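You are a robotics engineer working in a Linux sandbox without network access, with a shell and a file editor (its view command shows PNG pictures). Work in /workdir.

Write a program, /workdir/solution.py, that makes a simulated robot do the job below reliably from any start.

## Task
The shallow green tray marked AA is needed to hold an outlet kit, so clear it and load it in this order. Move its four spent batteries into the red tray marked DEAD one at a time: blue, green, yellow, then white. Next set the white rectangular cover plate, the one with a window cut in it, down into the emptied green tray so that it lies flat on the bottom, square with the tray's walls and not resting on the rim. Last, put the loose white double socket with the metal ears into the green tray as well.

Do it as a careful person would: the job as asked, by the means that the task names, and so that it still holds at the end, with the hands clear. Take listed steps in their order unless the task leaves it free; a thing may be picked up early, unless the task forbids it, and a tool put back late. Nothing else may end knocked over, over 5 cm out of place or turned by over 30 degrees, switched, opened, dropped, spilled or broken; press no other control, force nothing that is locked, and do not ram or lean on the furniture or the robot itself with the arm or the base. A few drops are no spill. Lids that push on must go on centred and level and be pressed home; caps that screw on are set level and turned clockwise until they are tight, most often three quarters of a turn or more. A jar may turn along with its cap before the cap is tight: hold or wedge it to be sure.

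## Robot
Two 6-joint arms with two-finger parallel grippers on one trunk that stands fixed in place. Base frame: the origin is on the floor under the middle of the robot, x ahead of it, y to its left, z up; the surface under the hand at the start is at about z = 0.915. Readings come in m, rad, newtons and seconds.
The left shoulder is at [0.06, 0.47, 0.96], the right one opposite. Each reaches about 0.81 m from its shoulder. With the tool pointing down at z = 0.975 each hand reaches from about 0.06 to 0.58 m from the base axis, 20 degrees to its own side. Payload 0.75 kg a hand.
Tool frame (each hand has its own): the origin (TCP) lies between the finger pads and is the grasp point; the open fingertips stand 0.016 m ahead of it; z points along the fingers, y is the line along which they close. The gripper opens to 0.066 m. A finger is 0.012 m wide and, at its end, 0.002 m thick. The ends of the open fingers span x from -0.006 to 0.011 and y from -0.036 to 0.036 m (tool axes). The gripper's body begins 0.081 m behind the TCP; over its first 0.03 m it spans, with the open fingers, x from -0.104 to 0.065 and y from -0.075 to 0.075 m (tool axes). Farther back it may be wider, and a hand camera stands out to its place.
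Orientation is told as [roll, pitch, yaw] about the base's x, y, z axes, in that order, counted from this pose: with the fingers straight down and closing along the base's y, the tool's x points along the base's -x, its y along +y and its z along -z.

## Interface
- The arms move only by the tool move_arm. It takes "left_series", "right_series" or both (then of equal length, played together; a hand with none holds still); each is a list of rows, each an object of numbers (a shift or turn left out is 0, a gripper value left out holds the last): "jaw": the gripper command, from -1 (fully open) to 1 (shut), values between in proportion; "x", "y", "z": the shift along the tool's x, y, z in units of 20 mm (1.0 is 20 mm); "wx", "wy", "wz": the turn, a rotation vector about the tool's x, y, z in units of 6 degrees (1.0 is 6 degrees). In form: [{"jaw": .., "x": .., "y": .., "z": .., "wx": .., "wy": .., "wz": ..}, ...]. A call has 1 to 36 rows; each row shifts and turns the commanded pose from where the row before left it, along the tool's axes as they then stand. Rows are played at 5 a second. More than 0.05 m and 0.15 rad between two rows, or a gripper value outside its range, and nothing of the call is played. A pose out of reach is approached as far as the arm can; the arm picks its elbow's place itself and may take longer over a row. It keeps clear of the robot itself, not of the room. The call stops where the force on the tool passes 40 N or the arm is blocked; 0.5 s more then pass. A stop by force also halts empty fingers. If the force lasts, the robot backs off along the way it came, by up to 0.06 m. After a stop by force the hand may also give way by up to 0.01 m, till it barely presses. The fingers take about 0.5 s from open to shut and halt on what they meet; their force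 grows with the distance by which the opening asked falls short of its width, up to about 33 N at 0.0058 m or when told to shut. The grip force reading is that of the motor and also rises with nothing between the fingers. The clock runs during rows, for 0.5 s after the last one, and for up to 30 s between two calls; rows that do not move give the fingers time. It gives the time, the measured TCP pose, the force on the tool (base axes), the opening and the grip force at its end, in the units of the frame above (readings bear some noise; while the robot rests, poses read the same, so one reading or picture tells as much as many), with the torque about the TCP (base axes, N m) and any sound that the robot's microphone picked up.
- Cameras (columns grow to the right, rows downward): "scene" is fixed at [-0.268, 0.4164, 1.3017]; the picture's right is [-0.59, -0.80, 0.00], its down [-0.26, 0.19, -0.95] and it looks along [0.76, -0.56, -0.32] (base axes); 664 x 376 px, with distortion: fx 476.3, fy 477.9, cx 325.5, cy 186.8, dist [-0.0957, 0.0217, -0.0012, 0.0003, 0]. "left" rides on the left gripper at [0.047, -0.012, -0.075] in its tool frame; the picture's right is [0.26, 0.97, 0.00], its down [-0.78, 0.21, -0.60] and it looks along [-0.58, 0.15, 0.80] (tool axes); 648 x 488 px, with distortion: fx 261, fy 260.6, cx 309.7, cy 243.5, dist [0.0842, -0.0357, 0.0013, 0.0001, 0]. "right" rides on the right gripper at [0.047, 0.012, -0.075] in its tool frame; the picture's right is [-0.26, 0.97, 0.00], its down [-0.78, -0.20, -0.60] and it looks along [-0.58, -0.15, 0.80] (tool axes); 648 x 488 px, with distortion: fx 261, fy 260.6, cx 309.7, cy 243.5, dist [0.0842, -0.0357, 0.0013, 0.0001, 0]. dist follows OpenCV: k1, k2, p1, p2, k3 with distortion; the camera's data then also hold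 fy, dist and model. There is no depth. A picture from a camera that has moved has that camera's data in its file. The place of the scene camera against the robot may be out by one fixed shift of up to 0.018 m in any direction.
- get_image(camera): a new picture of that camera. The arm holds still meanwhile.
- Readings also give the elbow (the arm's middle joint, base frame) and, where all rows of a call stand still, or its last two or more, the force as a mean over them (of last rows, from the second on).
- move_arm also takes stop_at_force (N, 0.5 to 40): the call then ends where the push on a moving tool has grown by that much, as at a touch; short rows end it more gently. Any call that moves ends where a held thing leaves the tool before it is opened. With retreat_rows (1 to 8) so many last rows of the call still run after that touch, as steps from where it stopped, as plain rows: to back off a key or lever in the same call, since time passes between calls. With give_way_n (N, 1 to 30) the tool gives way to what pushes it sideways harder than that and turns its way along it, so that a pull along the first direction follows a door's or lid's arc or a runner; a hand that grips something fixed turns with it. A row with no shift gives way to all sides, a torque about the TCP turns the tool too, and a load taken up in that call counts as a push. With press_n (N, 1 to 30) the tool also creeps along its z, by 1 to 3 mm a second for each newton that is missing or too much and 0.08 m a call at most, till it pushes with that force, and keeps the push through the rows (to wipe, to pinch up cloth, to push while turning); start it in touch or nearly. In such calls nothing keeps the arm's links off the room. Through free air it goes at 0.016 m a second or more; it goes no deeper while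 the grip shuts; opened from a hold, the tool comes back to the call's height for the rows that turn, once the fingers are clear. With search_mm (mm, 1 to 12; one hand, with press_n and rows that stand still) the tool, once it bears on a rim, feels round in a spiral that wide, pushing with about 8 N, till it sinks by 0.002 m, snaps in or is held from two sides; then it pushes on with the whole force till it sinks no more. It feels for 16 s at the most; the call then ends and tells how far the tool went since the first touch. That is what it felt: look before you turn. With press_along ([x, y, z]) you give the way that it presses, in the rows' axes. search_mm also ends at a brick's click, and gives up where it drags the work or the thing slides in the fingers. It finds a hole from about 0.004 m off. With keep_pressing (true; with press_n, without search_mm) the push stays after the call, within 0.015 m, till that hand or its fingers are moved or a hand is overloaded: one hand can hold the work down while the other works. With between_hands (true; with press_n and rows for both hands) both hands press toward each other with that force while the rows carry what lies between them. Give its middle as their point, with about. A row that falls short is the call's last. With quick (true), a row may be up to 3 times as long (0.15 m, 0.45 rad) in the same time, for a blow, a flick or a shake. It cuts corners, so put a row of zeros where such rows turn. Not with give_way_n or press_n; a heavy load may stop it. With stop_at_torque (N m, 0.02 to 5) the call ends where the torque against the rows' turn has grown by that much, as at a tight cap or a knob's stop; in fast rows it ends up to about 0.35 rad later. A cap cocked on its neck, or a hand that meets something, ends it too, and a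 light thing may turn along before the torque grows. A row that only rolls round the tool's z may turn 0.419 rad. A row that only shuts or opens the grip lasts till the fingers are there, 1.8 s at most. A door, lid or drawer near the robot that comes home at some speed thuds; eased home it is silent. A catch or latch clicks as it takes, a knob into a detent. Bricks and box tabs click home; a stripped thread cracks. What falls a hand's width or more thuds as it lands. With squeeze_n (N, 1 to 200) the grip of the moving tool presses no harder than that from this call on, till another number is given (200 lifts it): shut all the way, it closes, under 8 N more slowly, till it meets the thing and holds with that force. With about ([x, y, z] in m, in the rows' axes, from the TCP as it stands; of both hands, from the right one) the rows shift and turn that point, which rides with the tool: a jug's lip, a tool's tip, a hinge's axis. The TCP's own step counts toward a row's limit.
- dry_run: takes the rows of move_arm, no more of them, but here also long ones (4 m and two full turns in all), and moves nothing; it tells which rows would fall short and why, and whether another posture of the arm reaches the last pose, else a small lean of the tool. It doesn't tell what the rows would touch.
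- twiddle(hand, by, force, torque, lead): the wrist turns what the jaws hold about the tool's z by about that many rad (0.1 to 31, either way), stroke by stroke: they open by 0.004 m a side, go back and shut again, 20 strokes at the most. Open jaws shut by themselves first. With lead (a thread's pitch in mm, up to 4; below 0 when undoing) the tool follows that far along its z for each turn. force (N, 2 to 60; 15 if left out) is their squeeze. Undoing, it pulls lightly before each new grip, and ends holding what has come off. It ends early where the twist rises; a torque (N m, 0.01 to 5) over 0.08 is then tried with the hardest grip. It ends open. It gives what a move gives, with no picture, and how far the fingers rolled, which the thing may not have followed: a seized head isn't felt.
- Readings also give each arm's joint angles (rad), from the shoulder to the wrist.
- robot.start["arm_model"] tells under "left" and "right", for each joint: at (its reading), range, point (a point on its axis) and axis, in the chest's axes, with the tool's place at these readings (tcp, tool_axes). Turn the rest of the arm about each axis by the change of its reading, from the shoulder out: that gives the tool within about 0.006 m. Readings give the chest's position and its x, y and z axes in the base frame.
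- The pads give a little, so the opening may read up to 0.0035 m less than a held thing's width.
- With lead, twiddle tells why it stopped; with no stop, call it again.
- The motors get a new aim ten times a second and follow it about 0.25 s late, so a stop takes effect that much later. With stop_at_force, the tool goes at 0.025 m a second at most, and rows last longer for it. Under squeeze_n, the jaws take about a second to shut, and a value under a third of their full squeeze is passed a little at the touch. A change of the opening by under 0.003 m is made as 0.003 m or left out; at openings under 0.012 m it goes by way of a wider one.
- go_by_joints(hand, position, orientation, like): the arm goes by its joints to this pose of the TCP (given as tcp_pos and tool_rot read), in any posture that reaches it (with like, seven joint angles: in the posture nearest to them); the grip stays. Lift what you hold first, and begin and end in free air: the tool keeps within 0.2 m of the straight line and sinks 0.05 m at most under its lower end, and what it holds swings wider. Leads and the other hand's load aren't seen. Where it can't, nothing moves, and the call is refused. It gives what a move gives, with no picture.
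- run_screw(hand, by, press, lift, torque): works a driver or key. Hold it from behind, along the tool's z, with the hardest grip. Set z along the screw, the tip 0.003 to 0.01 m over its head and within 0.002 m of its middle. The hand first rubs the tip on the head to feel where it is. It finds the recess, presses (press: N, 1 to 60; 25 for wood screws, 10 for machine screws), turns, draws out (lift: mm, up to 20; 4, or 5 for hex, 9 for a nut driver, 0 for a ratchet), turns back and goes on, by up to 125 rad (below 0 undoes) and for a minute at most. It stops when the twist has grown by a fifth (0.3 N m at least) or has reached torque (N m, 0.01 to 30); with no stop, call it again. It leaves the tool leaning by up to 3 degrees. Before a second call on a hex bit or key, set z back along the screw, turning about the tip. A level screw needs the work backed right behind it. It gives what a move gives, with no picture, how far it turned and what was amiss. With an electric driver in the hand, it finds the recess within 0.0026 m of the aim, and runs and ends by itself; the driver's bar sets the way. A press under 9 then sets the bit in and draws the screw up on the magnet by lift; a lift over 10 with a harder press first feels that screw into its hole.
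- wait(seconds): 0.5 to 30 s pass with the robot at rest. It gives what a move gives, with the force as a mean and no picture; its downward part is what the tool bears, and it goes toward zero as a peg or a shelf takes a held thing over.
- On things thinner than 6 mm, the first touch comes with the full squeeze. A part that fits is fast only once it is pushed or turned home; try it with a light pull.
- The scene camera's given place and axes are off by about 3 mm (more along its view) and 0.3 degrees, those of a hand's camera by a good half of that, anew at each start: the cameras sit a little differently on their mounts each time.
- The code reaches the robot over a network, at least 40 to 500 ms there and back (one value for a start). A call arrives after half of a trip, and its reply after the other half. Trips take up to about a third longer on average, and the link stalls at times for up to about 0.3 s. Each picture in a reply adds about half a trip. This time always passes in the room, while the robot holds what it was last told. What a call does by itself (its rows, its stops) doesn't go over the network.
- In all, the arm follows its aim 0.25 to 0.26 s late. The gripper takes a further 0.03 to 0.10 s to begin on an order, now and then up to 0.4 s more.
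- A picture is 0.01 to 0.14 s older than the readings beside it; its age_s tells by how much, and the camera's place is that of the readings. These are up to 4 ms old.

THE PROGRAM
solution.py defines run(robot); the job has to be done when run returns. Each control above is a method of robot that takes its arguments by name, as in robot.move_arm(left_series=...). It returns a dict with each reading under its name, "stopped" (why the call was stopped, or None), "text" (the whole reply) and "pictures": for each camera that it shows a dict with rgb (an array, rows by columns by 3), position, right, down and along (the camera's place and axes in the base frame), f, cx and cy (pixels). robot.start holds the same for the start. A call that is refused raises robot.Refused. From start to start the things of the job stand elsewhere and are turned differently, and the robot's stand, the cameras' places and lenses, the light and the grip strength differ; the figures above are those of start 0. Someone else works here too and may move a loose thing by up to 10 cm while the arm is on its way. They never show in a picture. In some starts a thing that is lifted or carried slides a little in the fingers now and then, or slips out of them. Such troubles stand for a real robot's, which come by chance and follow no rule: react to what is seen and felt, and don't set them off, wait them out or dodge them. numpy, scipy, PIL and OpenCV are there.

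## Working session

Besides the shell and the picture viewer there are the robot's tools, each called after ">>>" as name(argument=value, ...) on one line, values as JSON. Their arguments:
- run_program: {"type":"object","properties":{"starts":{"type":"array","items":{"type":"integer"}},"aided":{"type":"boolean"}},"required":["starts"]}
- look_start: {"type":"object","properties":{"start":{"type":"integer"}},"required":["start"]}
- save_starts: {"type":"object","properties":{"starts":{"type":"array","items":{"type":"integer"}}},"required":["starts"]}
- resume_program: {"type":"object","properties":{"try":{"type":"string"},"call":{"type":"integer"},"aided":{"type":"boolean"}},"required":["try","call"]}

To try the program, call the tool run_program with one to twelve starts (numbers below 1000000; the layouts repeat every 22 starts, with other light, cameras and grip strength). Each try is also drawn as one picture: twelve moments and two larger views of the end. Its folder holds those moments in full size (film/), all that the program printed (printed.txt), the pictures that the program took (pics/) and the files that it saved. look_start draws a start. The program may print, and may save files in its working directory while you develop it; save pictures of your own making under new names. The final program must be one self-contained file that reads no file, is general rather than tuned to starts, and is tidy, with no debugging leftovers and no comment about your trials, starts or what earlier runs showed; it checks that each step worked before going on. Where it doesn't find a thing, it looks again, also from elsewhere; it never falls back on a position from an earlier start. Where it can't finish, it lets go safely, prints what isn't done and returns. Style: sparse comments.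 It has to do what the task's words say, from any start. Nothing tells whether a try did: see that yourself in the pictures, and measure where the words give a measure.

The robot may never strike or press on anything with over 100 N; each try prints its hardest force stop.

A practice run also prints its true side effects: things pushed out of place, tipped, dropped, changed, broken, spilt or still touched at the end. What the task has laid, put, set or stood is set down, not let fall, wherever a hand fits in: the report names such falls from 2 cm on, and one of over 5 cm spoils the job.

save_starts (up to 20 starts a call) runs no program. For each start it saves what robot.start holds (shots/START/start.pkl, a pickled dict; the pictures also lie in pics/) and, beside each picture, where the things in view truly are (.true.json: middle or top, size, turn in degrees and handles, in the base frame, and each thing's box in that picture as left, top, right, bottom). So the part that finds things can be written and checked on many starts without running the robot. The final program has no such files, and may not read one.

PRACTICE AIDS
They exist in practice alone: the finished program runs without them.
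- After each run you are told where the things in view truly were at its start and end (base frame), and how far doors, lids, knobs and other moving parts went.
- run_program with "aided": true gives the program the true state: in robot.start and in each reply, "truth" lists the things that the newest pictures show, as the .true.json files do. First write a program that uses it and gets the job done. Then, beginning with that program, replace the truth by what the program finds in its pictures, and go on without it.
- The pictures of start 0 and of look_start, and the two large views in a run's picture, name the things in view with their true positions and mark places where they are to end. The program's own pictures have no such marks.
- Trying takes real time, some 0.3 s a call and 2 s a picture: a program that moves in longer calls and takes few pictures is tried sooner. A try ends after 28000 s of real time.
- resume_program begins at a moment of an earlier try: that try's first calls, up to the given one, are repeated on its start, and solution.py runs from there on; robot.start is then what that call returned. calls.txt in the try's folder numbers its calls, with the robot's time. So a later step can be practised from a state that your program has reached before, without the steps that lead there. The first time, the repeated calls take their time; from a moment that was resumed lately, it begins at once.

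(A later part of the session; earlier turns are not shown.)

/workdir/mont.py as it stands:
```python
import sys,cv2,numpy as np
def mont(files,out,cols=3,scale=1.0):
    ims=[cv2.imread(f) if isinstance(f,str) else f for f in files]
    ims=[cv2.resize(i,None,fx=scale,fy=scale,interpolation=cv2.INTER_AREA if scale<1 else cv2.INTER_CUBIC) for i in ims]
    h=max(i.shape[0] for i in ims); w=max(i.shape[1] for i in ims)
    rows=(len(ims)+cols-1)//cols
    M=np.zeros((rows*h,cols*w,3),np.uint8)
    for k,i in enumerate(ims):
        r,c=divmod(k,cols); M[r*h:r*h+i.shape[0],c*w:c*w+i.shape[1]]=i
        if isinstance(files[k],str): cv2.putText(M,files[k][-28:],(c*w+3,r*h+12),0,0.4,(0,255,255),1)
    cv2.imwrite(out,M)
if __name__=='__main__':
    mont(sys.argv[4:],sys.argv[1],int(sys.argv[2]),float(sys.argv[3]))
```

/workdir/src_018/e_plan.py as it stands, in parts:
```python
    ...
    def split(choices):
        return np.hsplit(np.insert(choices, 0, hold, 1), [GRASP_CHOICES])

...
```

>>> run_program(starts=[110,111,112,113,114,115,116,117,118,119,120])

```text
start 110: the program ran to its end; ended at 460 s after 237 calls; force stops 0; side effects: none; picture: runs/018_start110/film.png
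truly, at the start (base frame, m): AA battery middle [0.456, 0.039, 0.926], turned 121.0 degrees; parts bin middle [0.348, 0.23, 0.935], turned 42.0 degrees; AA battery middle [0.48, 0.054, 0.926], turned 121.0 degrees; AA battery middle [0.504, 0.069, 0.926], turned 121.0 degrees; AA battery middle [0.528, 0.083, 0.926], turned 121.0 degrees; cover plate middle [0.374, -0.092, 0.917], turned -62.0 degrees; aa bin top [0.49, 0.061, 0.919], turned 31.0 degrees; spare outlet middle [0.338, -0.001, 0.928], turned -92.0 degrees; parts bin middle [0.49, 0.061, 0.926], turned 31.0 degrees; outlet tester middle [0.581, -0.067, 0.933], turned -70.0 degrees; nine volt battery middle [0.58, -0.19, 0.923], turned -90.0 degrees; wiring box middle [0.59, 0.2, 0.95], turned -5.0 degrees; battery tester slider middle [0.62, 0.038, 0.942], slid to -0.0 (shut 0.0, open 0.024); battery tester middle [0.63, 0.08, 0.93], turned -90.0 degrees
truly, at the end (base frame, m): AA battery middle [0.324, 0.216, 0.926], turned 124.0 degrees; parts bin middle [0.347, 0.228, 0.935], turned 42.0 degrees; AA battery middle [0.364, 0.253, 0.926], turned 139.0 degrees; AA battery middle [0.36, 0.226, 0.926], turned 123.0 degrees; AA battery middle [0.336, 0.224, 0.926], turned 124.0 degrees; cover plate middle [0.494, 0.06, 0.921], turned -58.0 degrees; aa bin top [0.491, 0.061, 0.919], turned 31.0 degrees; spare outlet middle [0.491, 0.061, 0.937], turned -71.0 degrees; parts bin middle [0.491, 0.061, 0.926], turned 31.0 degrees; voltage pen middle [0.576, 0.357, 0.925], turned -86.0 degrees; splicing stand middle [0.61, -0.34, 0.932], turned -10.0 degrees; battery pack middle [0.61, 0.6, 0.941], turned -90.0 degrees; warm white light bulb middle [0.657, -0.486, 0.942], turned -90.0 degrees; wiring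 box middle [0.59, 0.2, 0.95], turned -5.0 degrees; parts bin middle [0.66, -0.52, 0.93], turned -90.0 degrees
truly, parts that move: battery tester slider slides from 0 (shut) to 24 (open) mm: -0 at the start, -0 to -0 on the way, -0 at the end; smoke alarm test button slides from 0 (shut) to 3 (open) mm: -0 at the start, -0 to -0 on the way, -0 at the end; label printer print key slides from 0 (shut) to 3 (open) mm: -0 at the start, -0 to -0 on the way, -0 at the end; voltage pen power key slides from 0 (shut) to 3 (open) mm: -0 at the start, -0 to -0 on the way, -0 at the end; label printer word dial turns from 0 (shut) to 140 (open) degrees: 0 at the start, 0 to 0 on the way, 0 at the end; label printer switch turns from -7 (shut) to 7 (open) degrees: -7 at the start, -7 to -7 on the way, -7 at the end
Trying again: the fingers missed the white battery.
All done.

start 111: the program ran to its end; ended at 499 s after 246 calls; force stops 0; side effects: none; picture: runs/018_start111/film.png
truly, at the start (base frame, m): AA battery middle [0.387, -0.073, 0.926], turned 119.0 degrees; parts bin middle [0.415, 0.195, 0.935], turned -16.0 degrees; AA battery middle [0.412, -0.06, 0.926], turned 119.0 degrees; AA battery middle [0.436, -0.046, 0.926], turned 119.0 degrees; AA battery middle [0.461, -0.032, 0.926], turned 119.0 degrees; cover plate middle [0.482, -0.211, 0.917], turned -38.0 degrees; aa bin top [0.422, -0.053, 0.919], turned 29.0 degrees; spare outlet middle [0.311, 0.096, 0.928], turned 78.0 degrees; parts bin middle [0.422, -0.053, 0.926], turned 29.0 degrees; outlet tester middle [0.581, -0.067, 0.933], turned -70.0 degrees; wiring box middle [0.59, 0.2, 0.95], turned -5.0 degrees; nine volt battery middle [0.58, -0.19, 0.923], turned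 -90.0 degrees; battery tester slider middle [0.62, 0.038, 0.942], slid to -0.0 (shut 0.0, open 0.024); battery tester middle [0.63, 0.08, 0.93], turned -90.0 degrees
truly, at the end (base frame, m): parts bin middle [0.471, 0.275, 0.935], turned -17.0 degrees; AA battery middle [0.463, 0.296, 0.926], turned 171.0 degrees; cover plate middle [0.425, -0.054, 0.921], turned -61.0 degrees; aa bin top [0.424, -0.055, 0.919], turned 29.0 degrees; spare outlet middle [0.42, -0.055, 0.937], turned 104.0 degrees; parts bin middle [0.424, -0.055, 0.926], turned 29.0 degrees; voltage pen middle [0.576, 0.357, 0.925], turned -86.0 degrees; splicing stand middle [0.61, -0.34, 0.932], turned -10.0 degrees; battery pack middle [0.61, 0.6, 0.941], turned -90.0 degrees; warm white light bulb middle [0.657, -0.486, 0.942], turned -90.0 degrees; wiring box middle [0.59, 0.2, 0.95], turned -5.0 degrees; parts bin middle [0.66, -0.52, 0.93], turned -90.0 degrees; nine volt battery middle [0.58, -0.19, 0.923], turned -90.0 degrees
truly, parts that move: battery tester slider slides from 0 (shut) to 24 (open) mm: -0 at the start, -0 to -0 on the way, -0 at the end; label printer print key slides from 0 (shut) to 3 (open) mm: -0 at the start, -0 to -0 on the way, -0 at the end; smoke alarm test button slides from 0 (shut) to 3 (open) mm: -0 at the start, -0 to -0 on the way, -0 at the end; label printer switch turns from -7 (shut) to 7 (open) degrees: -7 at the start, -7 to -7 on the way, -7 at the end; label printer word dial turns from 0 (shut) to 140 (open) degrees: 0 at the start, 0 to 0 on the way, 0 at the end; voltage pen power key slides from 0 (shut) to 3 (open) mm: -0 at the start, -0 to -0 on the way, -0 at the end
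Trying again: the cover plate is not in the fingers.
Trying again: the cover plate is not in the fingers.
All done.

start 112: the program ran to its end; ended at 510 s after 226 calls; force stops 0; side effects: none; picture: runs/018_start112/film.png
truly, at the start (base frame, m): AA battery middle [0.413, 0.146, 0.926], turned 26.0 degrees; parts bin middle [0.4, 0.261, 0.935], turned 173.0 degrees; AA battery middle [0.425, 0.121, 0.926], turned 26.0 degrees; AA battery middle [0.437, 0.095, 0.926], turned 26.0 degrees; AA battery middle [0.449, 0.07, 0.926], turned 26.0 degrees; cover plate middle [0.302, -0.163, 0.917], turned 161.0 degrees; spare outlet middle [0.251, 0.103, 0.928], turned -155.0 degrees; parts bin middle [0.431, 0.11, 0.926], turned -64.0 degrees; wiring box middle [0.54, 0.25, 0.95], turned -5.0 degrees; warm white light bulb middle [0.607, -0.436, 0.942], turned -90.0 degrees; battery tester slider middle [0.57, 0.088, 0.942], slid to -0.0 (shut 0.0, open 0.024); battery tester middle [0.58, 0.13, 0.93], turned -90.0 degrees; daylight bulb middle [0.613, -0.504, 0.942], turned -90.0 degrees; parts bin middle [0.61, -0.47, 0.93], turned -90.0 degrees; outlet tester middle [0.531, -0.017, 0.933], turned -70.0 degrees; splicing stand middle [0.56, -0.29, 0.932], turned -10.0 degrees
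truly, at the end (base frame, m): parts bin middle [0.36, 0.323, 0.935], turned 174.0 degrees; cover plate middle [0.436, 0.109, 0.921], turned -154.0 degrees; aa bin top [0.431, 0.11, 0.919], turned -64.0 degrees; spare outlet middle [0.435, 0.11, 0.937], turned -169.0 degrees; parts bin middle [0.431, 0.11, 0.926], turned -64.0 degrees; voltage pen middle [0.526, 0.407, 0.925], turned -86.0 degrees; warm white light bulb middle [0.607, -0.436, 0.942], turned -90.0 degrees; wiring box middle [0.54, 0.25, 0.95], turned -5.0 degrees; splicing stand middle [0.56, -0.29, 0.932], turned -10.0 degrees; parts bin middle [0.61, -0.47, 0.93], turned -90.0 degrees; daylight bulb middle [0.613, -0.504, 0.942], turned -90.0 degrees; battery pack middle [0.56, 0.65, 0.941], turned -90.0 degrees; label printer print key middle [0.67, 0.32, 0.967], slid to -0.0 (shut 0.0, open 0.003); label printer word dial middle [0.695, 0.4, 0.975], turned to 0.0 degrees (shut 0.0, open 140.0); nine volt battery middle [0.53, -0.14, 0.923], turned -90.0 degrees; heat gun trigger middle [0.651, -0.69, 1.066], slid to -0.0 (shut 0.0, open 0.008)
truly, parts that move: battery tester slider slides from 0 (shut) to 24 (open) mm: -0 at the start, -0 to -0 on the way, -0 at the end; label printer print key slides from 0 (shut) to 3 (open) mm: -0 at the start, -0 to -0 on the way, -0 at the end; smoke alarm test button slides from 0 (shut) to 3 (open) mm: -0 at the start, -0 to -0 on the way, -0 at the end; label printer switch turns from -7 (shut) to 7 (open) degrees: -7 at the start, -7 to -7 on the way, -7 at the end; label printer word dial turns from 0 (shut) to 140 (open) degrees: 0 at the start, 0 to 0 on the way, 0 at the end; voltage pen power key slides from 0 (shut) to 3 (open) mm: -0 at the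 start, -0 to -0 on the way, -0 at the end; heat gun trigger slides from 0 (shut) to 8 (open) mm: -0 at the start, -0 to -0 on the way, -0 at the end
Trying again: the green tray has moved.
All done.

start 113: the program ran to its end; ended at 478 s after 237 calls; force stops 0; side effects: none; picture: runs/018_start113/film.png
truly, at the start (base frame, m): AA battery middle [0.512, -0.114, 0.926], turned -92.0 degrees; parts bin middle [0.393, 0.091, 0.935], turned -17.0 degrees; AA battery middle [0.484, -0.113, 0.926], turned -92.0 degrees; AA battery middle [0.456, -0.112, 0.926], turned -92.0 degrees; AA battery middle [0.428, -0.111, 0.926], turned -92.0 degrees; cover plate middle [0.341, -0.326, 0.917], turned -102.0 degrees; aa bin top [0.472, -0.113, 0.919], turned 178.0 degrees; spare outlet middle [0.328, -0.142, 0.928], turned 99.0 degrees; parts bin middle [0.472, -0.113, 0.926], turned 178.0 degrees; outlet tester middle [0.581, -0.217, 0.933], turned -70.0 degrees; battery pack middle [0.61, 0.45, 0.941], turned -90.0 degrees; nine volt battery middle [0.58, -0.34, 0.923], turned -90.0 degrees; battery tester slider middle [0.62, -0.112, 0.942], slid to -0.0 (shut 0.0, open 0.024); voltage pen power key middle [0.572, 0.26, 0.937], slid to -0.0 (shut 0.0, open 0.003); battery tester middle [0.63, -0.07, 0.93], turned -90.0 degrees; voltage pen middle [0.576, 0.207, 0.925], turned -86.0 degrees
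truly, at the end (base frame, m): AA battery middle [0.39, 0.125, 0.926], turned 163.0 degrees; parts bin middle [0.393, 0.091, 0.935], turned -17.0 degrees; AA battery middle [0.374, 0.083, 0.926], turned 82.0 degrees; AA battery middle [0.413, 0.079, 0.926], turned -112.0 degrees; AA battery middle [0.399, 0.086, 0.926], turned -109.0 degrees; cover plate middle [0.472, -0.116, 0.921], turned -91.0 degrees; aa bin top [0.472, -0.113, 0.919], turned 178.0 degrees; spare outlet middle [0.471, -0.114, 0.937], turned 99.0 degrees; parts bin middle [0.472, -0.113, 0.926], turned 178.0 degrees; nine volt battery middle [0.58, -0.34, 0.923], turned -90.0 degrees; splicing stand middle [0.61, -0.49, 0.932], turned -10.0 degrees; voltage pen power key middle [0.572, 0.26, 0.937], slid to -0.0 (shut 0.0, open 0.003); outlet tester middle [0.581, -0.217, 0.933], turned -70.0 degrees; voltage pen middle [0.576, 0.207, 0.925], turned -86.0 degrees; smoke alarm test button middle [0.67, -0.38, 0.945], slid to -0.0 (shut 0.0, open 0.003)
truly, parts that move: battery tester slider slides from 0 (shut) to 24 (open) mm: -0 at the start, -0 to -0 on the way, -0 at the end; voltage pen power key slides from 0 (shut) to 3 (open) mm: -0 at the start, -0 to -0 on the way, -0 at the end; label printer print key slides from 0 (shut) to 3 (open) mm: -0 at the start, -0 to -0 on the way, -0 at the end; label printer word dial turns from 0 (shut) to 140 (open) degrees: 0 at the start, 0 to 0 on the way, 0 at the end; smoke alarm test button slides from 0 (shut) to 3 (open) mm: -0 at the start, -0 to -0 on the way, -0 at the end; label printer switch turns from -7 (shut) to 7 (open) degrees: -7 at the start, -7 to -7 on the way, -7 at the end
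All done.

start 114: the program ran to its end; ended at 417 s after 219 calls; force stops 0; side effects: none; picture: runs/018_start114/film.png
truly, at the start (base frame, m): AA battery middle [0.488, -0.011, 0.926], turned -96.0 degrees; parts bin middle [0.308, 0.193, 0.935], turned -92.0 degrees; AA battery middle [0.46, -0.008, 0.926], turned -96.0 degrees; AA battery middle [0.432, -0.006, 0.926], turned -96.0 degrees; AA battery middle [0.404, -0.003, 0.926], turned -96.0 degrees; cover plate middle [0.276, -0.258, 0.917], turned -139.0 degrees; aa bin top [0.448, -0.008, 0.919], turned 174.0 degrees; spare outlet middle [0.268, 0.066, 0.928], turned -53.0 degrees; parts bin middle [0.448, -0.008, 0.926], turned 174.0 degrees; outlet tester middle [0.531, -0.117, 0.933], turned -70.0 degrees; wiring box middle [0.54, 0.15, 0.95], turned -5.0 degrees; nine volt battery middle [0.53, -0.24, 0.923], turned -90.0 degrees; battery tester slider middle [0.57, -0.012, 0.942], slid to -0.0 (shut 0.0, open 0.024); battery tester middle [0.58, 0.03, 0.93], turned -90.0 degrees; voltage pen middle [0.526, 0.307, 0.925], turned -86.0 degrees; smoke alarm test button middle [0.62, -0.28, 0.945], slid to -0.0 (shut 0.0, open 0.003)
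truly, at the end (base frame, m): AA battery middle [0.309, 0.16, 0.926], turned -10.0 degrees; parts bin middle [0.308, 0.193, 0.935], turned -92.0 degrees; AA battery middle [0.301, 0.216, 0.926], turned 7.0 degrees; AA battery middle [0.318, 0.196, 0.926], turned -4.0 degrees; AA battery middle [0.307, 0.181, 0.926], turned 174.0 degrees; cover plate middle [0.45, -0.01, 0.921], turned -96.0 degrees; aa bin top [0.449, -0.009, 0.919], turned 174.0 degrees; spare outlet middle [0.449, -0.009, 0.937], turned -82.0 degrees; parts bin middle [0.449, -0.009, 0.926], turned 174.0 degrees; splicing stand middle [0.56, -0.39, 0.932], turned -10.0 degrees; warm white light bulb middle [0.607, -0.536, 0.942], turned -90.0 degrees; nine volt battery middle [0.53, -0.24, 0.923], turned -90.0 degrees; parts bin middle [0.61, -0.57, 0.93], turned -90.0 degrees; smoke alarm test button middle [0.62, -0.28, 0.945], slid to -0.0 (shut 0.0, open 0.003); daylight bulb middle [0.613, -0.604, 0.942], turned -90.0 degrees; wiring box middle [0.54, 0.15, 0.95], turned -5.0 degrees
truly, parts that move: battery tester slider slides from 0 (shut) to 24 (open) mm: -0 at the start, -0 to -0 on the way, -0 at the end; smoke alarm test button slides from 0 (shut) to 3 (open) mm: -0 at the start, -0 to -0 on the way, -0 at the end; voltage pen power key slides from 0 (shut) to 3 (open) mm: -0 at the start, -0 to -0 on the way, -0 at the end; label printer print key slides from 0 (shut) to 3 (open) mm: -0 at the start, -0 to -0 on the way, -0 at the end; label printer lid turns from 0 (shut) to 100 (open) degrees: -0 at the start, -0 to -0 on the way, -0 at the end; label printer word dial turns from 0 (shut) to 140 (open) degrees: 0 at the start, 0 to 0 on the way, 0 at the end; label printer switch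 turns from -7 (shut) to 7 (open) degrees: -7 at the start, -7 to -7 on the way, -7 at the end
All done.

start 115: the program ran to its end; ended at 502 s after 250 calls; force stops 0; side effects: none; picture: runs/018_start115/film.png
truly, at the start (base frame, m): AA battery middle [0.463, 0.08, 0.926], turned 175.0 degrees; parts bin middle [0.406, 0.386, 0.935], turned -116.0 degrees; AA battery middle [0.466, 0.108, 0.926], turned 175.0 degrees; AA battery middle [0.468, 0.136, 0.926], turned 175.0 degrees; AA battery middle [0.471, 0.164, 0.926], turned 175.0 degrees; cover plate middle [0.443, -0.15, 0.917], turned -44.0 degrees; aa bin top [0.466, 0.12, 0.919], turned 85.0 degrees; spare outlet middle [0.389, 0.252, 0.928], turned 66.0 degrees; parts bin middle [0.466, 0.12, 0.926], turned 85.0 degrees; wiring box middle [0.59, 0.3, 0.95], turned -5.0 degrees; voltage pen middle [0.576, 0.457, 0.925], turned -86.0 degrees; warm white light bulb middle [0.657, -0.386, 0.942], turned -90.0 degrees; voltage pen power key middle [0.572, 0.51, 0.937], slid to -0.0 (shut 0.0, open 0.003); battery tester slider middle [0.62, 0.138, 0.942], slid to -0.0 (shut 0.0, open 0.024); battery tester middle [0.63, 0.18, 0.93], turned -90.0 degrees; daylight bulb middle [0.663, -0.454, 0.942], turned -90.0 degrees
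truly, at the end (base frame, m): AA battery middle [0.38, 0.4, 0.926], turned -118.0 degrees; parts bin middle [0.404, 0.387, 0.935], turned -117.0 degrees; AA battery middle [0.42, 0.361, 0.926], turned -121.0 degrees; AA battery middle [0.421, 0.389, 0.926], turned -121.0 degrees; AA battery middle [0.392, 0.392, 0.926], turned -119.0 degrees; cover plate middle [0.471, 0.118, 0.921], turned -4.0 degrees; aa bin top [0.468, 0.12, 0.919], turned 86.0 degrees; spare outlet middle [0.467, 0.12, 0.937], turned 9.0 degrees; parts bin middle [0.468, 0.12, 0.926], turned 86.0 degrees; voltage pen power key middle [0.572, 0.51, 0.937], slid to -0.0 (shut 0.0, open 0.003); voltage pen middle [0.576, 0.457, 0.925], turned -86.0 degrees; wiring box middle [0.59, 0.3, 0.95], turned -5.0 degrees; warm white light bulb middle [0.657, -0.386, 0.942], turned -90.0 degrees; parts bin middle [0.66, -0.42, 0.93], turned -90.0 degrees; daylight bulb middle [0.663, -0.454, 0.942], turned -90.0 degrees; splicing stand middle [0.61, -0.24, 0.932], turned -10.0 degrees
truly, parts that move: voltage pen power key slides from 0 (shut) to 3 (open) mm: -0 at the start, -0 to -0 on the way, -0 at the end; battery tester slider slides from 0 (shut) to 24 (open) mm: -0 at the start, -0 to -0 on the way, -0 at the end; smoke alarm test button slides from 0 (shut) to 3 (open) mm: -0 at the start, -0 to -0 on the way, -0 at the end; label printer print key slides from 0 (shut) to 3 (open) mm: -0 at the start, -0 to -0 on the way, -0 at the end; label printer word dial turns from 0 (shut) to 140 (open) degrees: 0 at the start, 0 to 0 on the way, 0 at the end
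Trying again: the cover plate is not in the fingers.
All done.

start 116: the program ran to its end; ended at 621 s after 284 calls; force stops 0; side effects: none; picture: runs/018_start116/film.png
truly, at the start (base frame, m): AA battery middle [0.43, 0.123, 0.926], turned 90.0 degrees; parts bin middle [0.368, 0.303, 0.935], turned 132.0 degrees; AA battery middle [0.458, 0.123, 0.926], turned 90.0 degrees; AA battery middle [0.486, 0.123, 0.926], turned 90.0 degrees; AA battery middle [0.514, 0.123, 0.926], turned 90.0 degrees; cover plate middle [0.444, -0.119, 0.917], turned 121.0 degrees; aa bin top [0.47, 0.124, 0.919], turned 0.0 degrees; spare outlet middle [0.287, -0.033, 0.928], turned -172.0 degrees; parts bin middle [0.47, 0.124, 0.926], turned 0.0 degrees; wiring box middle [0.59, 0.2, 0.95], turned -5.0 degrees; voltage pen middle [0.576, 0.357, 0.925], turned -86.0 degrees; warm white light bulb middle [0.657, -0.486, 0.942], turned -90.0 degrees; voltage pen power key middle [0.572, 0.41, 0.937], slid to -0.0 (shut 0.0, open 0.003); splicing stand middle [0.61, -0.34, 0.932], turned -10.0 degrees; battery tester slider middle [0.62, 0.038, 0.942], slid to -0.0 (shut 0.0, open 0.024); battery tester middle [0.63, 0.08, 0.93], turned -90.0 degrees
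truly, at the end (base frame, m): AA battery middle [0.383, 0.318, 0.926], turned 133.0 degrees; parts bin middle [0.369, 0.304, 0.935], turned 132.0 degrees; cover plate middle [0.444, -0.119, 0.917], turned 121.0 degrees; aa bin top [0.47, 0.124, 0.919], turned 0.0 degrees; spare outlet middle [0.287, -0.033, 0.928], turned -172.0 degrees; parts bin middle [0.47, 0.124, 0.926], turned 0.0 degrees; splicing stand middle [0.61, -0.34, 0.932], turned -10.0 degrees; warm white light bulb middle [0.657, -0.486, 0.942], turned -90.0 degrees; battery pack middle [0.61, 0.6, 0.941], turned -90.0 degrees; wiring box middle [0.59, 0.2, 0.95], turned -5.0 degrees; parts bin middle [0.66, -0.52, 0.93], turned -90.0 degrees; nine volt battery middle [0.58, -0.19, 0.923], turned -90.0 degrees
truly, parts that move: voltage pen power key slides from 0 (shut) to 3 (open) mm: -0 at the start, -0 to -0 on the way, -0 at the end; battery tester slider slides from 0 (shut) to 24 (open) mm: -0 at the start, -0 to -0 on the way, -0 at the end; label printer print key slides from 0 (shut) to 3 (open) mm: -0 at the start, -0 to -0 on the way, -0 at the end; smoke alarm test button slides from 0 (shut) to 3 (open) mm: -0 at the start, -0 to -0 on the way, -0 at the end; label printer switch turns from -7 (shut) to 7 (open) degrees: -7 at the start, -7 to -7 on the way, -7 at the end; label printer word dial turns from 0 (shut) to 140 (open) degrees: 0 at the start, 0 to 0 on the way, 0 at the end
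Giving up: the white battery is nowhere to be seen.
Not done: white battery into the red tray, cover plate into the green tray, socket into the green tray.

start 117: the program ran to its end; ended at 450 s after 217 calls; force stops 0; side effects: none; picture: runs/018_start117/film.png
truly, at the start (base frame, m): AA battery middle [0.359, -0.024, 0.926], turned 86.0 degrees; parts bin middle [0.387, 0.124, 0.935], turned -139.0 degrees; AA battery middle [0.387, -0.026, 0.926], turned 86.0 degrees; AA battery middle [0.415, -0.028, 0.926], turned 86.0 degrees; AA battery middle [0.443, -0.03, 0.926], turned 86.0 degrees; cover plate middle [0.326, -0.203, 0.917], turned -144.0 degrees; aa bin top [0.399, -0.026, 0.919], turned -4.0 degrees; spare outlet middle [0.277, 0.139, 0.928], turned 173.0 degrees; parts bin middle [0.399, -0.026, 0.926], turned -4.0 degrees; outlet tester middle [0.531, -0.117, 0.933], turned -70.0 degrees; wiring box middle [0.54, 0.15, 0.95], turned -5.0 degrees; nine volt battery middle [0.53, -0.24, 0.923], turned -90.0 degrees; battery tester slider middle [0.57, -0.012, 0.942], slid to -0.0 (shut 0.0, open 0.024); battery tester middle [0.58, 0.03, 0.93], turned -90.0 degrees; voltage pen middle [0.526, 0.307, 0.925], turned -86.0 degrees; smoke alarm test button middle [0.62, -0.28, 0.945], slid to -0.0 (shut 0.0, open 0.003)
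truly, at the end (base frame, m): AA battery middle [0.397, 0.11, 0.926], turned 42.0 degrees; parts bin middle [0.387, 0.124, 0.935], turned -139.0 degrees; AA battery middle [0.39, 0.141, 0.926], turned -142.0 degrees; AA battery middle [0.353, 0.11, 0.926], turned 120.0 degrees; AA battery middle [0.372, 0.154, 0.926], turned 38.0 degrees; cover plate middle [0.4, -0.029, 0.921], turned 87.0 degrees; aa bin top [0.4, -0.026, 0.919], turned -4.0 degrees; spare outlet middle [0.4, -0.025, 0.937], turned -108.0 degrees; parts bin middle [0.4, -0.026, 0.926], turned -4.0 degrees; voltage pen middle [0.526, 0.307, 0.925], turned -86.0 degrees; splicing stand middle [0.56, -0.39, 0.932], turned -10.0 degrees; battery pack middle [0.56, 0.55, 0.941], turned -90.0 degrees; warm white light bulb middle [0.607, -0.536, 0.942], turned -90.0 degrees; nine volt battery middle [0.53, -0.24, 0.923], turned -90.0 degrees; parts bin middle [0.61, -0.57, 0.93], turned -90.0 degrees; smoke alarm test button middle [0.62, -0.28, 0.945], slid to -0.0 (shut 0.0, open 0.003)
truly, parts that move: battery tester slider slides from 0 (shut) to 24 (open) mm: -0 at the start, -0 to -0 on the way, -0 at the end; smoke alarm test button slides from 0 (shut) to 3 (open) mm: -0 at the start, -0 to -0 on the way, -0 at the end; voltage pen power key slides from 0 (shut) to 3 (open) mm: -0 at the start, -0 to -0 on the way, -0 at the end; label printer print key slides from 0 (shut) to 3 (open) mm: -0 at the start, -0 to -0 on the way, -0 at the end; label printer word dial turns from 0 (shut) to 140 (open) degrees: 0 at the start, 0 to 0 on the way, 0 at the end; label printer switch turns from -7 (shut) to 7 (open) degrees: -7 at the start, -7 to -7 on the way, -7 at the end
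All done.

start 118: the program ran to its end; ended at 529 s after 255 calls; force stops 0; side effects: none; picture: runs/018_start118/film.png
truly, at the start (base frame, m): AA battery middle [0.451, 0.048, 0.926], turned 81.0 degrees; parts bin middle [0.47, 0.28, 0.935], turned -60.0 degrees; AA battery middle [0.479, 0.043, 0.926], turned 81.0 degrees; AA battery middle [0.506, 0.039, 0.926], turned 81.0 degrees; AA battery middle [0.534, 0.034, 0.926], turned 81.0 degrees; cover plate middle [0.376, -0.242, 0.917], turned -66.0 degrees; aa bin top [0.491, 0.042, 0.919], turned -9.0 degrees; spare outlet middle [0.358, 0.101, 0.928], turned 4.0 degrees; parts bin middle [0.491, 0.042, 0.926], turned -9.0 degrees; wiring box middle [0.59, 0.2, 0.95], turned -5.0 degrees; outlet tester middle [0.581, -0.067, 0.933], turned -70.0 degrees; nine volt battery middle [0.58, -0.19, 0.923], turned -90.0 degrees; voltage pen middle [0.576, 0.357, 0.925], turned -86.0 degrees; voltage pen power key middle [0.572, 0.41, 0.937], slid to -0.0 (shut 0.0, open 0.003); battery tester slider middle [0.62, 0.038, 0.942], slid to -0.0 (shut 0.0, open 0.024); battery tester middle [0.63, 0.08, 0.93], turned -90.0 degrees
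truly, at the end (base frame, m): AA battery middle [0.455, 0.272, 0.926], turned 117.0 degrees; parts bin middle [0.47, 0.28, 0.935], turned -60.0 degrees; AA battery middle [0.488, 0.311, 0.926], turned 127.0 degrees; AA battery middle [0.484, 0.278, 0.926], turned 118.0 degrees; AA battery middle [0.467, 0.28, 0.926], turned 118.0 degrees; cover plate middle [0.492, 0.037, 0.921], turned -101.0 degrees; aa bin top [0.49, 0.04, 0.919], turned -10.0 degrees; spare outlet middle [0.489, 0.042, 0.937], turned 66.0 degrees; parts bin middle [0.49, 0.04, 0.926], turned -10.0 degrees; voltage pen power key middle [0.572, 0.41, 0.937], slid to -0.0 (shut 0.0, open 0.003); voltage pen middle [0.576, 0.357, 0.925], turned -86.0 degrees; splicing stand middle [0.61, -0.34, 0.932], turned -10.0 degrees; warm white light bulb middle [0.657, -0.486, 0.942], turned -90.0 degrees; wiring box middle [0.59, 0.2, 0.95], turned -5.0 degrees; parts bin middle [0.66, -0.52, 0.93], turned -90.0 degrees; nine volt battery middle [0.58, -0.19, 0.923], turned -90.0 degrees
truly, parts that move: voltage pen power key slides from 0 (shut) to 3 (open) mm: -0 at the start, -0 to -0 on the way, -0 at the end; battery tester slider slides from 0 (shut) to 24 (open) mm: -0 at the start, -0 to -0 on the way, -0 at the end; smoke alarm test button slides from 0 (shut) to 3 (open) mm: -0 at the start, -0 to -0 on the way, -0 at the end; label printer print key slides from 0 (shut) to 3 (open) mm: -0 at the start, -0 to -0 on the way, -0 at the end; label printer word dial turns from 0 (shut) to 140 (open) degrees: 0 at the start, 0 to 0 on the way, 0 at the end; label printer switch turns from -7 (shut) to 7 (open) degrees: -7 at the start, -7 to -7 on the way, -7 at the end
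Trying again: the cover plate is not in the fingers.
All done.

start 119: the program ran to its end; ended at 414 s after 202 calls; force stops 0; side effects: none; picture: runs/018_start119/film.png
truly, at the start (base frame, m): AA battery middle [0.398, -0.072, 0.926], turned 92.0 degrees; parts bin middle [0.311, 0.078, 0.935], turned 155.0 degrees; AA battery middle [0.426, -0.071, 0.926], turned 92.0 degrees; AA battery middle [0.454, -0.07, 0.926], turned 92.0 degrees; AA battery middle [0.482, -0.069, 0.926], turned 92.0 degrees; cover plate middle [0.351, -0.27, 0.917], turned -34.0 degrees; aa bin top [0.438, -0.07, 0.919], turned 2.0 degrees; spare outlet middle [0.303, -0.051, 0.928], turned 174.0 degrees; parts bin middle [0.438, -0.07, 0.926], turned 2.0 degrees; outlet tester middle [0.531, -0.217, 0.933], turned -70.0 degrees; wiring box middle [0.54, 0.05, 0.95], turned -5.0 degrees; voltage pen middle [0.526, 0.207, 0.925], turned -86.0 degrees; battery tester slider middle [0.57, -0.112, 0.942], slid to -0.0 (shut 0.0, open 0.024); nine volt battery middle [0.53, -0.34, 0.923], turned -90.0 degrees; voltage pen power key middle [0.522, 0.26, 0.937], slid to -0.0 (shut 0.0, open 0.003); battery tester middle [0.58, -0.07, 0.93], turned -90.0 degrees
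truly, at the end (base frame, m): AA battery middle [0.305, 0.069, 0.926], turned 159.0 degrees; parts bin middle [0.31, 0.076, 0.935], turned 156.0 degrees; AA battery middle [0.341, 0.07, 0.926], turned -104.0 degrees; AA battery middle [0.297, 0.055, 0.926], turned 158.0 degrees; cover plate middle [0.44, -0.073, 0.921], turned -88.0 degrees; aa bin top [0.439, -0.071, 0.919], turned 1.0 degrees; spare outlet middle [0.44, -0.072, 0.937], turned 104.0 degrees; parts bin middle [0.439, -0.071, 0.926], turned 1.0 degrees; nine volt battery middle [0.53, -0.34, 0.923], turned -90.0 degrees; battery pack middle [0.56, 0.45, 0.941], turned -90.0 degrees; splicing stand middle [0.56, -0.49, 0.932], turned -10.0 degrees; outlet tester middle [0.531, -0.217, 0.933], turned -70.0 degrees; smoke alarm test button middle [0.62, -0.38, 0.945], slid to -0.0 (shut 0.0, open 0.003); voltage pen middle [0.526, 0.207, 0.925], turned -86.0 degrees; warm white light bulb middle [0.607, -0.636, 0.942], turned -90.0 degrees; smoke alarm middle [0.65, -0.38, 0.93], turned -90.0 degrees
truly, parts that move: battery tester slider slides from 0 (shut) to 24 (open) mm: -0 at the start, -0 to -0 on the way, -0 at the end; voltage pen power key slides from 0 (shut) to 3 (open) mm: -0 at the start, -0 to -0 on the way, -0 at the end; smoke alarm test button slides from 0 (shut) to 3 (open) mm: -0 at the start, -0 to -0 on the way, -0 at the end; label printer print key slides from 0 (shut) to 3 (open) mm: -0 at the start, -0 to -0 on the way, -0 at the end; label printer word dial turns from 0 (shut) to 140 (open) degrees: 0 at the start, 0 to 0 on the way, 0 at the end; label printer switch turns from -7 (shut) to 7 (open) degrees: -7 at the start, -7 to -7 on the way, -7 at the end; label printer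 lid turns from 0 (shut) to 100 (open) degrees: -0 at the start, -0 to -0 on the way, -0 at the end
All done.

start 120: the program ran to its end; ended at 487 s after 241 calls; force stops 0; side effects: none; picture: runs/018_start120/film.png
truly, at the start (base frame, m): AA battery middle [0.45, 0.085, 0.926], turned 41.0 degrees; parts bin middle [0.403, 0.287, 0.935], turned 57.0 degrees; AA battery middle [0.468, 0.064, 0.926], turned 41.0 degrees; AA battery middle [0.487, 0.043, 0.926], turned 41.0 degrees; AA battery middle [0.505, 0.022, 0.926], turned 41.0 degrees; cover plate middle [0.344, -0.138, 0.917], turned 125.0 degrees; aa bin top [0.477, 0.055, 0.919], turned -49.0 degrees; spare outlet middle [0.344, 0.096, 0.928], turned -3.0 degrees; parts bin middle [0.477, 0.055, 0.926], turned -49.0 degrees; outlet tester middle [0.581, -0.067, 0.933], turned -70.0 degrees; nine volt battery middle [0.58, -0.19, 0.923], turned -90.0 degrees; wiring box middle [0.59, 0.2, 0.95], turned -5.0 degrees; battery tester slider middle [0.62, 0.038, 0.942], slid to -0.0 (shut 0.0, open 0.024); battery tester middle [0.63, 0.08, 0.93], turned -90.0 degrees; voltage pen middle [0.576, 0.357, 0.925], turned -86.0 degrees
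truly, at the end (base frame, m): AA battery middle [0.385, 0.299, 0.926], turned 56.0 degrees; parts bin middle [0.401, 0.288, 0.935], turned 57.0 degrees; AA battery middle [0.435, 0.284, 0.926], turned -121.0 degrees; AA battery middle [0.4, 0.269, 0.926], turned -125.0 degrees; AA battery middle [0.398, 0.291, 0.926], turned 55.0 degrees; cover plate middle [0.479, 0.051, 0.921], turned -139.0 degrees; aa bin top [0.478, 0.054, 0.919], turned -49.0 degrees; spare outlet middle [0.479, 0.053, 0.937], turned 54.0 degrees; parts bin middle [0.478, 0.054, 0.926], turned -49.0 degrees; voltage pen middle [0.576, 0.357, 0.925], turned -86.0 degrees; splicing stand middle [0.61, -0.34, 0.932], turned -10.0 degrees; warm white light bulb middle [0.657, -0.486, 0.942], turned -90.0 degrees; wiring box middle [0.59, 0.2, 0.95], turned -5.0 degrees
truly, parts that move: battery tester slider slides from 0 (shut) to 24 (open) mm: -0 at the start, -0 to -0 on the way, -0 at the end; smoke alarm test button slides from 0 (shut) to 3 (open) mm: -0 at the start, -0 to -0 on the way, -0 at the end; label printer print key slides from 0 (shut) to 3 (open) mm: -0 at the start, -0 to -0 on the way, -0 at the end; voltage pen power key slides from 0 (shut) to 3 (open) mm: -0 at the start, -0 to -0 on the way, -0 at the end; label printer word dial turns from 0 (shut) to 140 (open) degrees: 0 at the start, 0 to 0 on the way, 0 at the end; label printer switch turns from -7 (shut) to 7 (open) degrees: -7 at the start, -7 to -7 on the way, -7 at the end
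Trying again: the cover plate has moved.
All done.
```

```bash
cd /workdir; ls runs/018_start116 runs/018_start116/pics | tr '\n' ' ' | cut -c1-2500; echo; cat runs/018_start116/pics/$(ls runs/018_start116/pics | grep json | sed -n 10p); echo; awk '{printf "%s%s ", $1, substr($4,1,2)=="mo"?"":substr($4,1,3)}' runs/018_start116/calls.txt | cut -c400-1500
```

```text
runs/018_start116: calls.txt film film.png pics printed.txt solution.py  runs/018_start116/pics: 000_left.json 000_left.png 000_right.json 000_right.png 000_scene.json 000_scene.png 006_left.json 006_left.png 008_left.json 008_left.png 011_left.json 011_left.png 013_left.json 013_left.png 016_left.json 016_left.png 019_left.json 019_left.png 021_left.json 021_left.png 024_left.json 024_left.png 026_right.json 026_right.png 029_right.json 029_right.png 031_right.json 031_right.png 034_right.json 034_right.png 036_right.json 036_right.png 039_right.json 039_right.png 041_right.json 041_right.png 044_right.json 044_right.png 048_left.json 048_left.png 051_left.json 051_left.png 055_left.json 055_left.png 066_left.json 066_left.png 069_left.json 069_left.png 080_left.json 080_left.png 082_left.json 082_left.png 085_left.json 085_left.png 089_left.json 089_left.png 100_left.json 100_left.png 102_left.json 102_left.png 113_left.json 113_left.png 115_left.json 115_left.png 117_left.json 117_left.png 121_left.json 121_left.png 130_left.json 130_left.png 132_left.json 132_left.png 145_left.json 145_left.png 147_left.json 147_left.png 149_left.json 149_left.png 153_left.json 153_left.png 163_left.json 163_left.png 165_left.json 165_left.png 175_left.json 175_left.png 177_left.json 177_left.png 179_left.json 179_left.png 182_left.json 182_left.png 184_left.json 184_left.png 186_left.json 186_left.png 188_left.json 188_left.png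 191_left.json 191_left.png 193_left.json 193_left.png 195_left.json 195_left.png 197_left.json 197_left.png 199_left.json 199_left.png 202_left.json 202_left.png 204_left.json 204_left.png 206_left.json 206_left.png 208_left.json 208_left.png 212_left.json 212_left.png 214_left.json 214_left.png 216_left.json 216_left.png 218_left.json 218_left.png 222_right.json 222_right.png 226_right.json 226_right.png 230_right.json 230_right.png 233_right.json 233_right.png 237_right.json 237_right.png 239_right.json 239_right.png 241_right.json 241_right.png 246_left.json 246_left.png 250_left.json 250_left.png 254_left.json 254_left.png 259_left.json 259_left.png 261_left.json 261_left.png 267_left.json 267_left.png 272_left.json 272_left.png 274_left.json 274_left.png 276_left.json 276_left.png 279_left.json 279_left.png 281_left.json 281_left.png 284_right.json 284_right.png 287_left.json 287_left.png 291_right.json 291_right.png 293_right.json 293_right.png 295_right.json 295_right.png 298_left.json 298_left.png 302_right.json 302_right.png 305_left.j

{"position": [0.3597, 0.2063, 1.0874], "right": [-0.966, 0.2585, -0.002], "down": [0.2065, 0.7762, 0.5957], "along": [0.1555, 0.575, -0.8032], "f": 261.0, "cx": 309.7, "cy": 243.5, "fy": 260.6, "dist": [0.0842, -0.0357, 0.0013, 0.0001, 0], "model": "radial", "age_s": 0.019}
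1 102 103 104 105get 106 107get 108 109 110 111 112 113 114 115go_ 116 117 118get 119 120get 121 122get 123 124 125get 126 127 128 129 130 131 132 133 134get 135 136get 137 138 139 140 141 142go_ 143 144 145get 146 147get 148 149get 150 151get 152 153get 154 155get 156 157get 158 159get 160 161get 162 163get 164 165get 166 167get 168 169get 170 171get 172 173get 174 175get 176 177 178get 179 180get 181 182get 183 184get 185 186 187get 188 189 190 191get 192 193 194 195get 196 197get 198 199 200 201get 202 203get 204 205get 206 207 208 209get 210 211 212 213get 214 215 216 217get 218 219 220 221get 222 223get 224 225 226 227 228get 229 230 231 232 233get 234 235get 236 237get 238 239get 240 241get 242 243 244get 245 246 247get 248 249 250get 251 252get 253 254get 255 256 257get 258 259 260get 261 262 263get 264 265get 266 267get 268 269 270get 271 272 273get 274 275 276get 277 278get 279 280get 281 282 283get 284 
```

View /workdir/runs/018_start116/film.png

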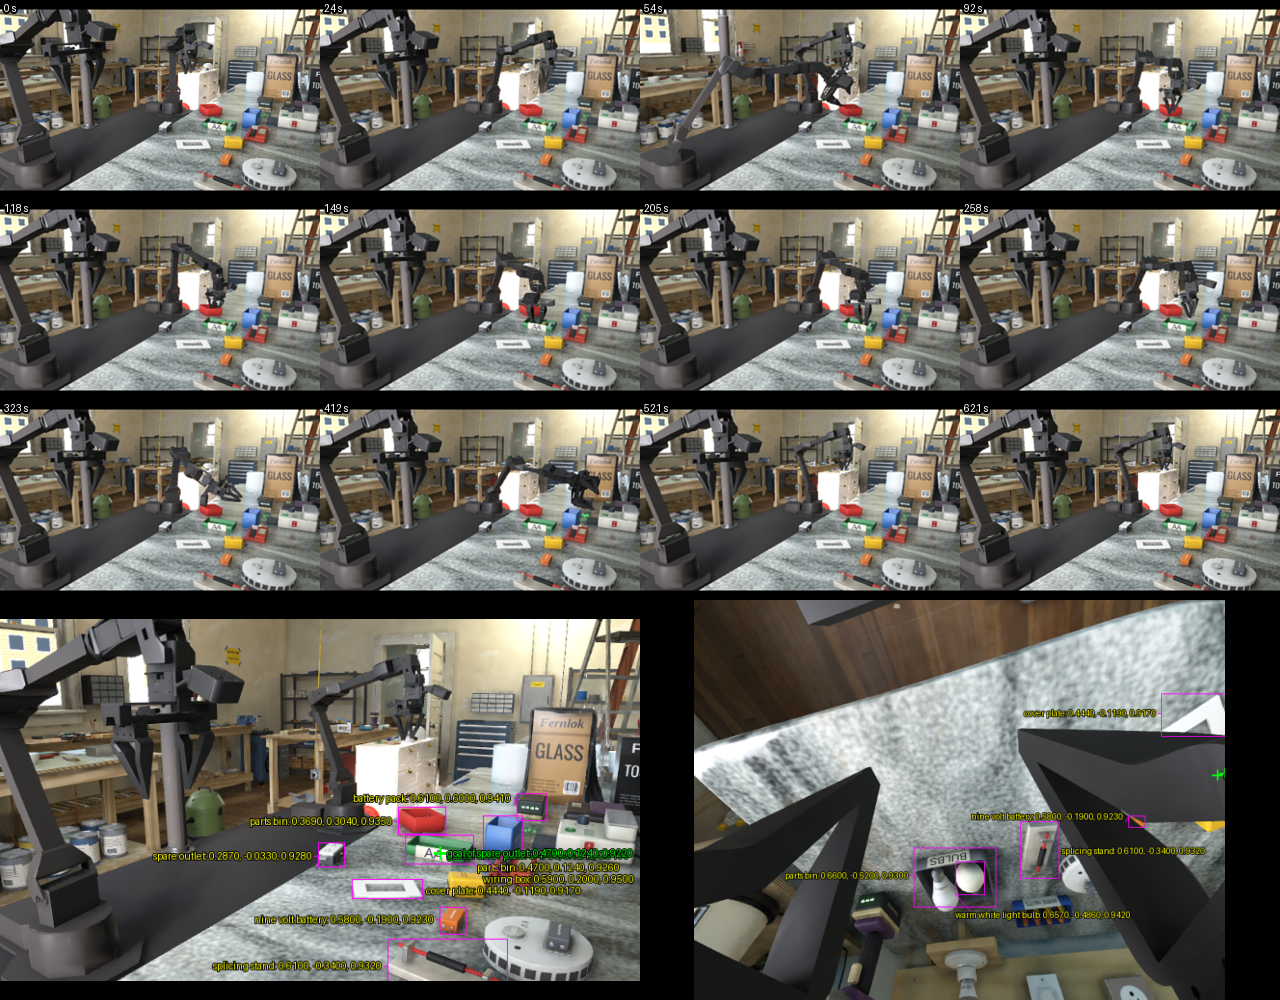

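```bash
cd /workdir && cat > pp.py <<'E'
import sys,glob,cv2
from mont import mont
ims=[]
for a in sys.argv[2:]:
    if '_' in a: fs=[f for f in sorted(glob.glob(f'runs/{a}/pics/*.png')) if 'scene' not in f]; continue
    f=min(fs,key=lambda f:abs(int(f.split('/')[-1][:3])-int(a))); im=cv2.imread(f); cv2.putText(im,f.split('/')[-1][:3],(5,480),0,.9,(0,255,255),2); ims.append(im)
mont(ims,'v/a.png',min(len(ims),3),float(sys.argv[1]))
E
python3 pp.py 0.8 018_start116 163 165 175 177 179 182
```

```text
(no output)
```

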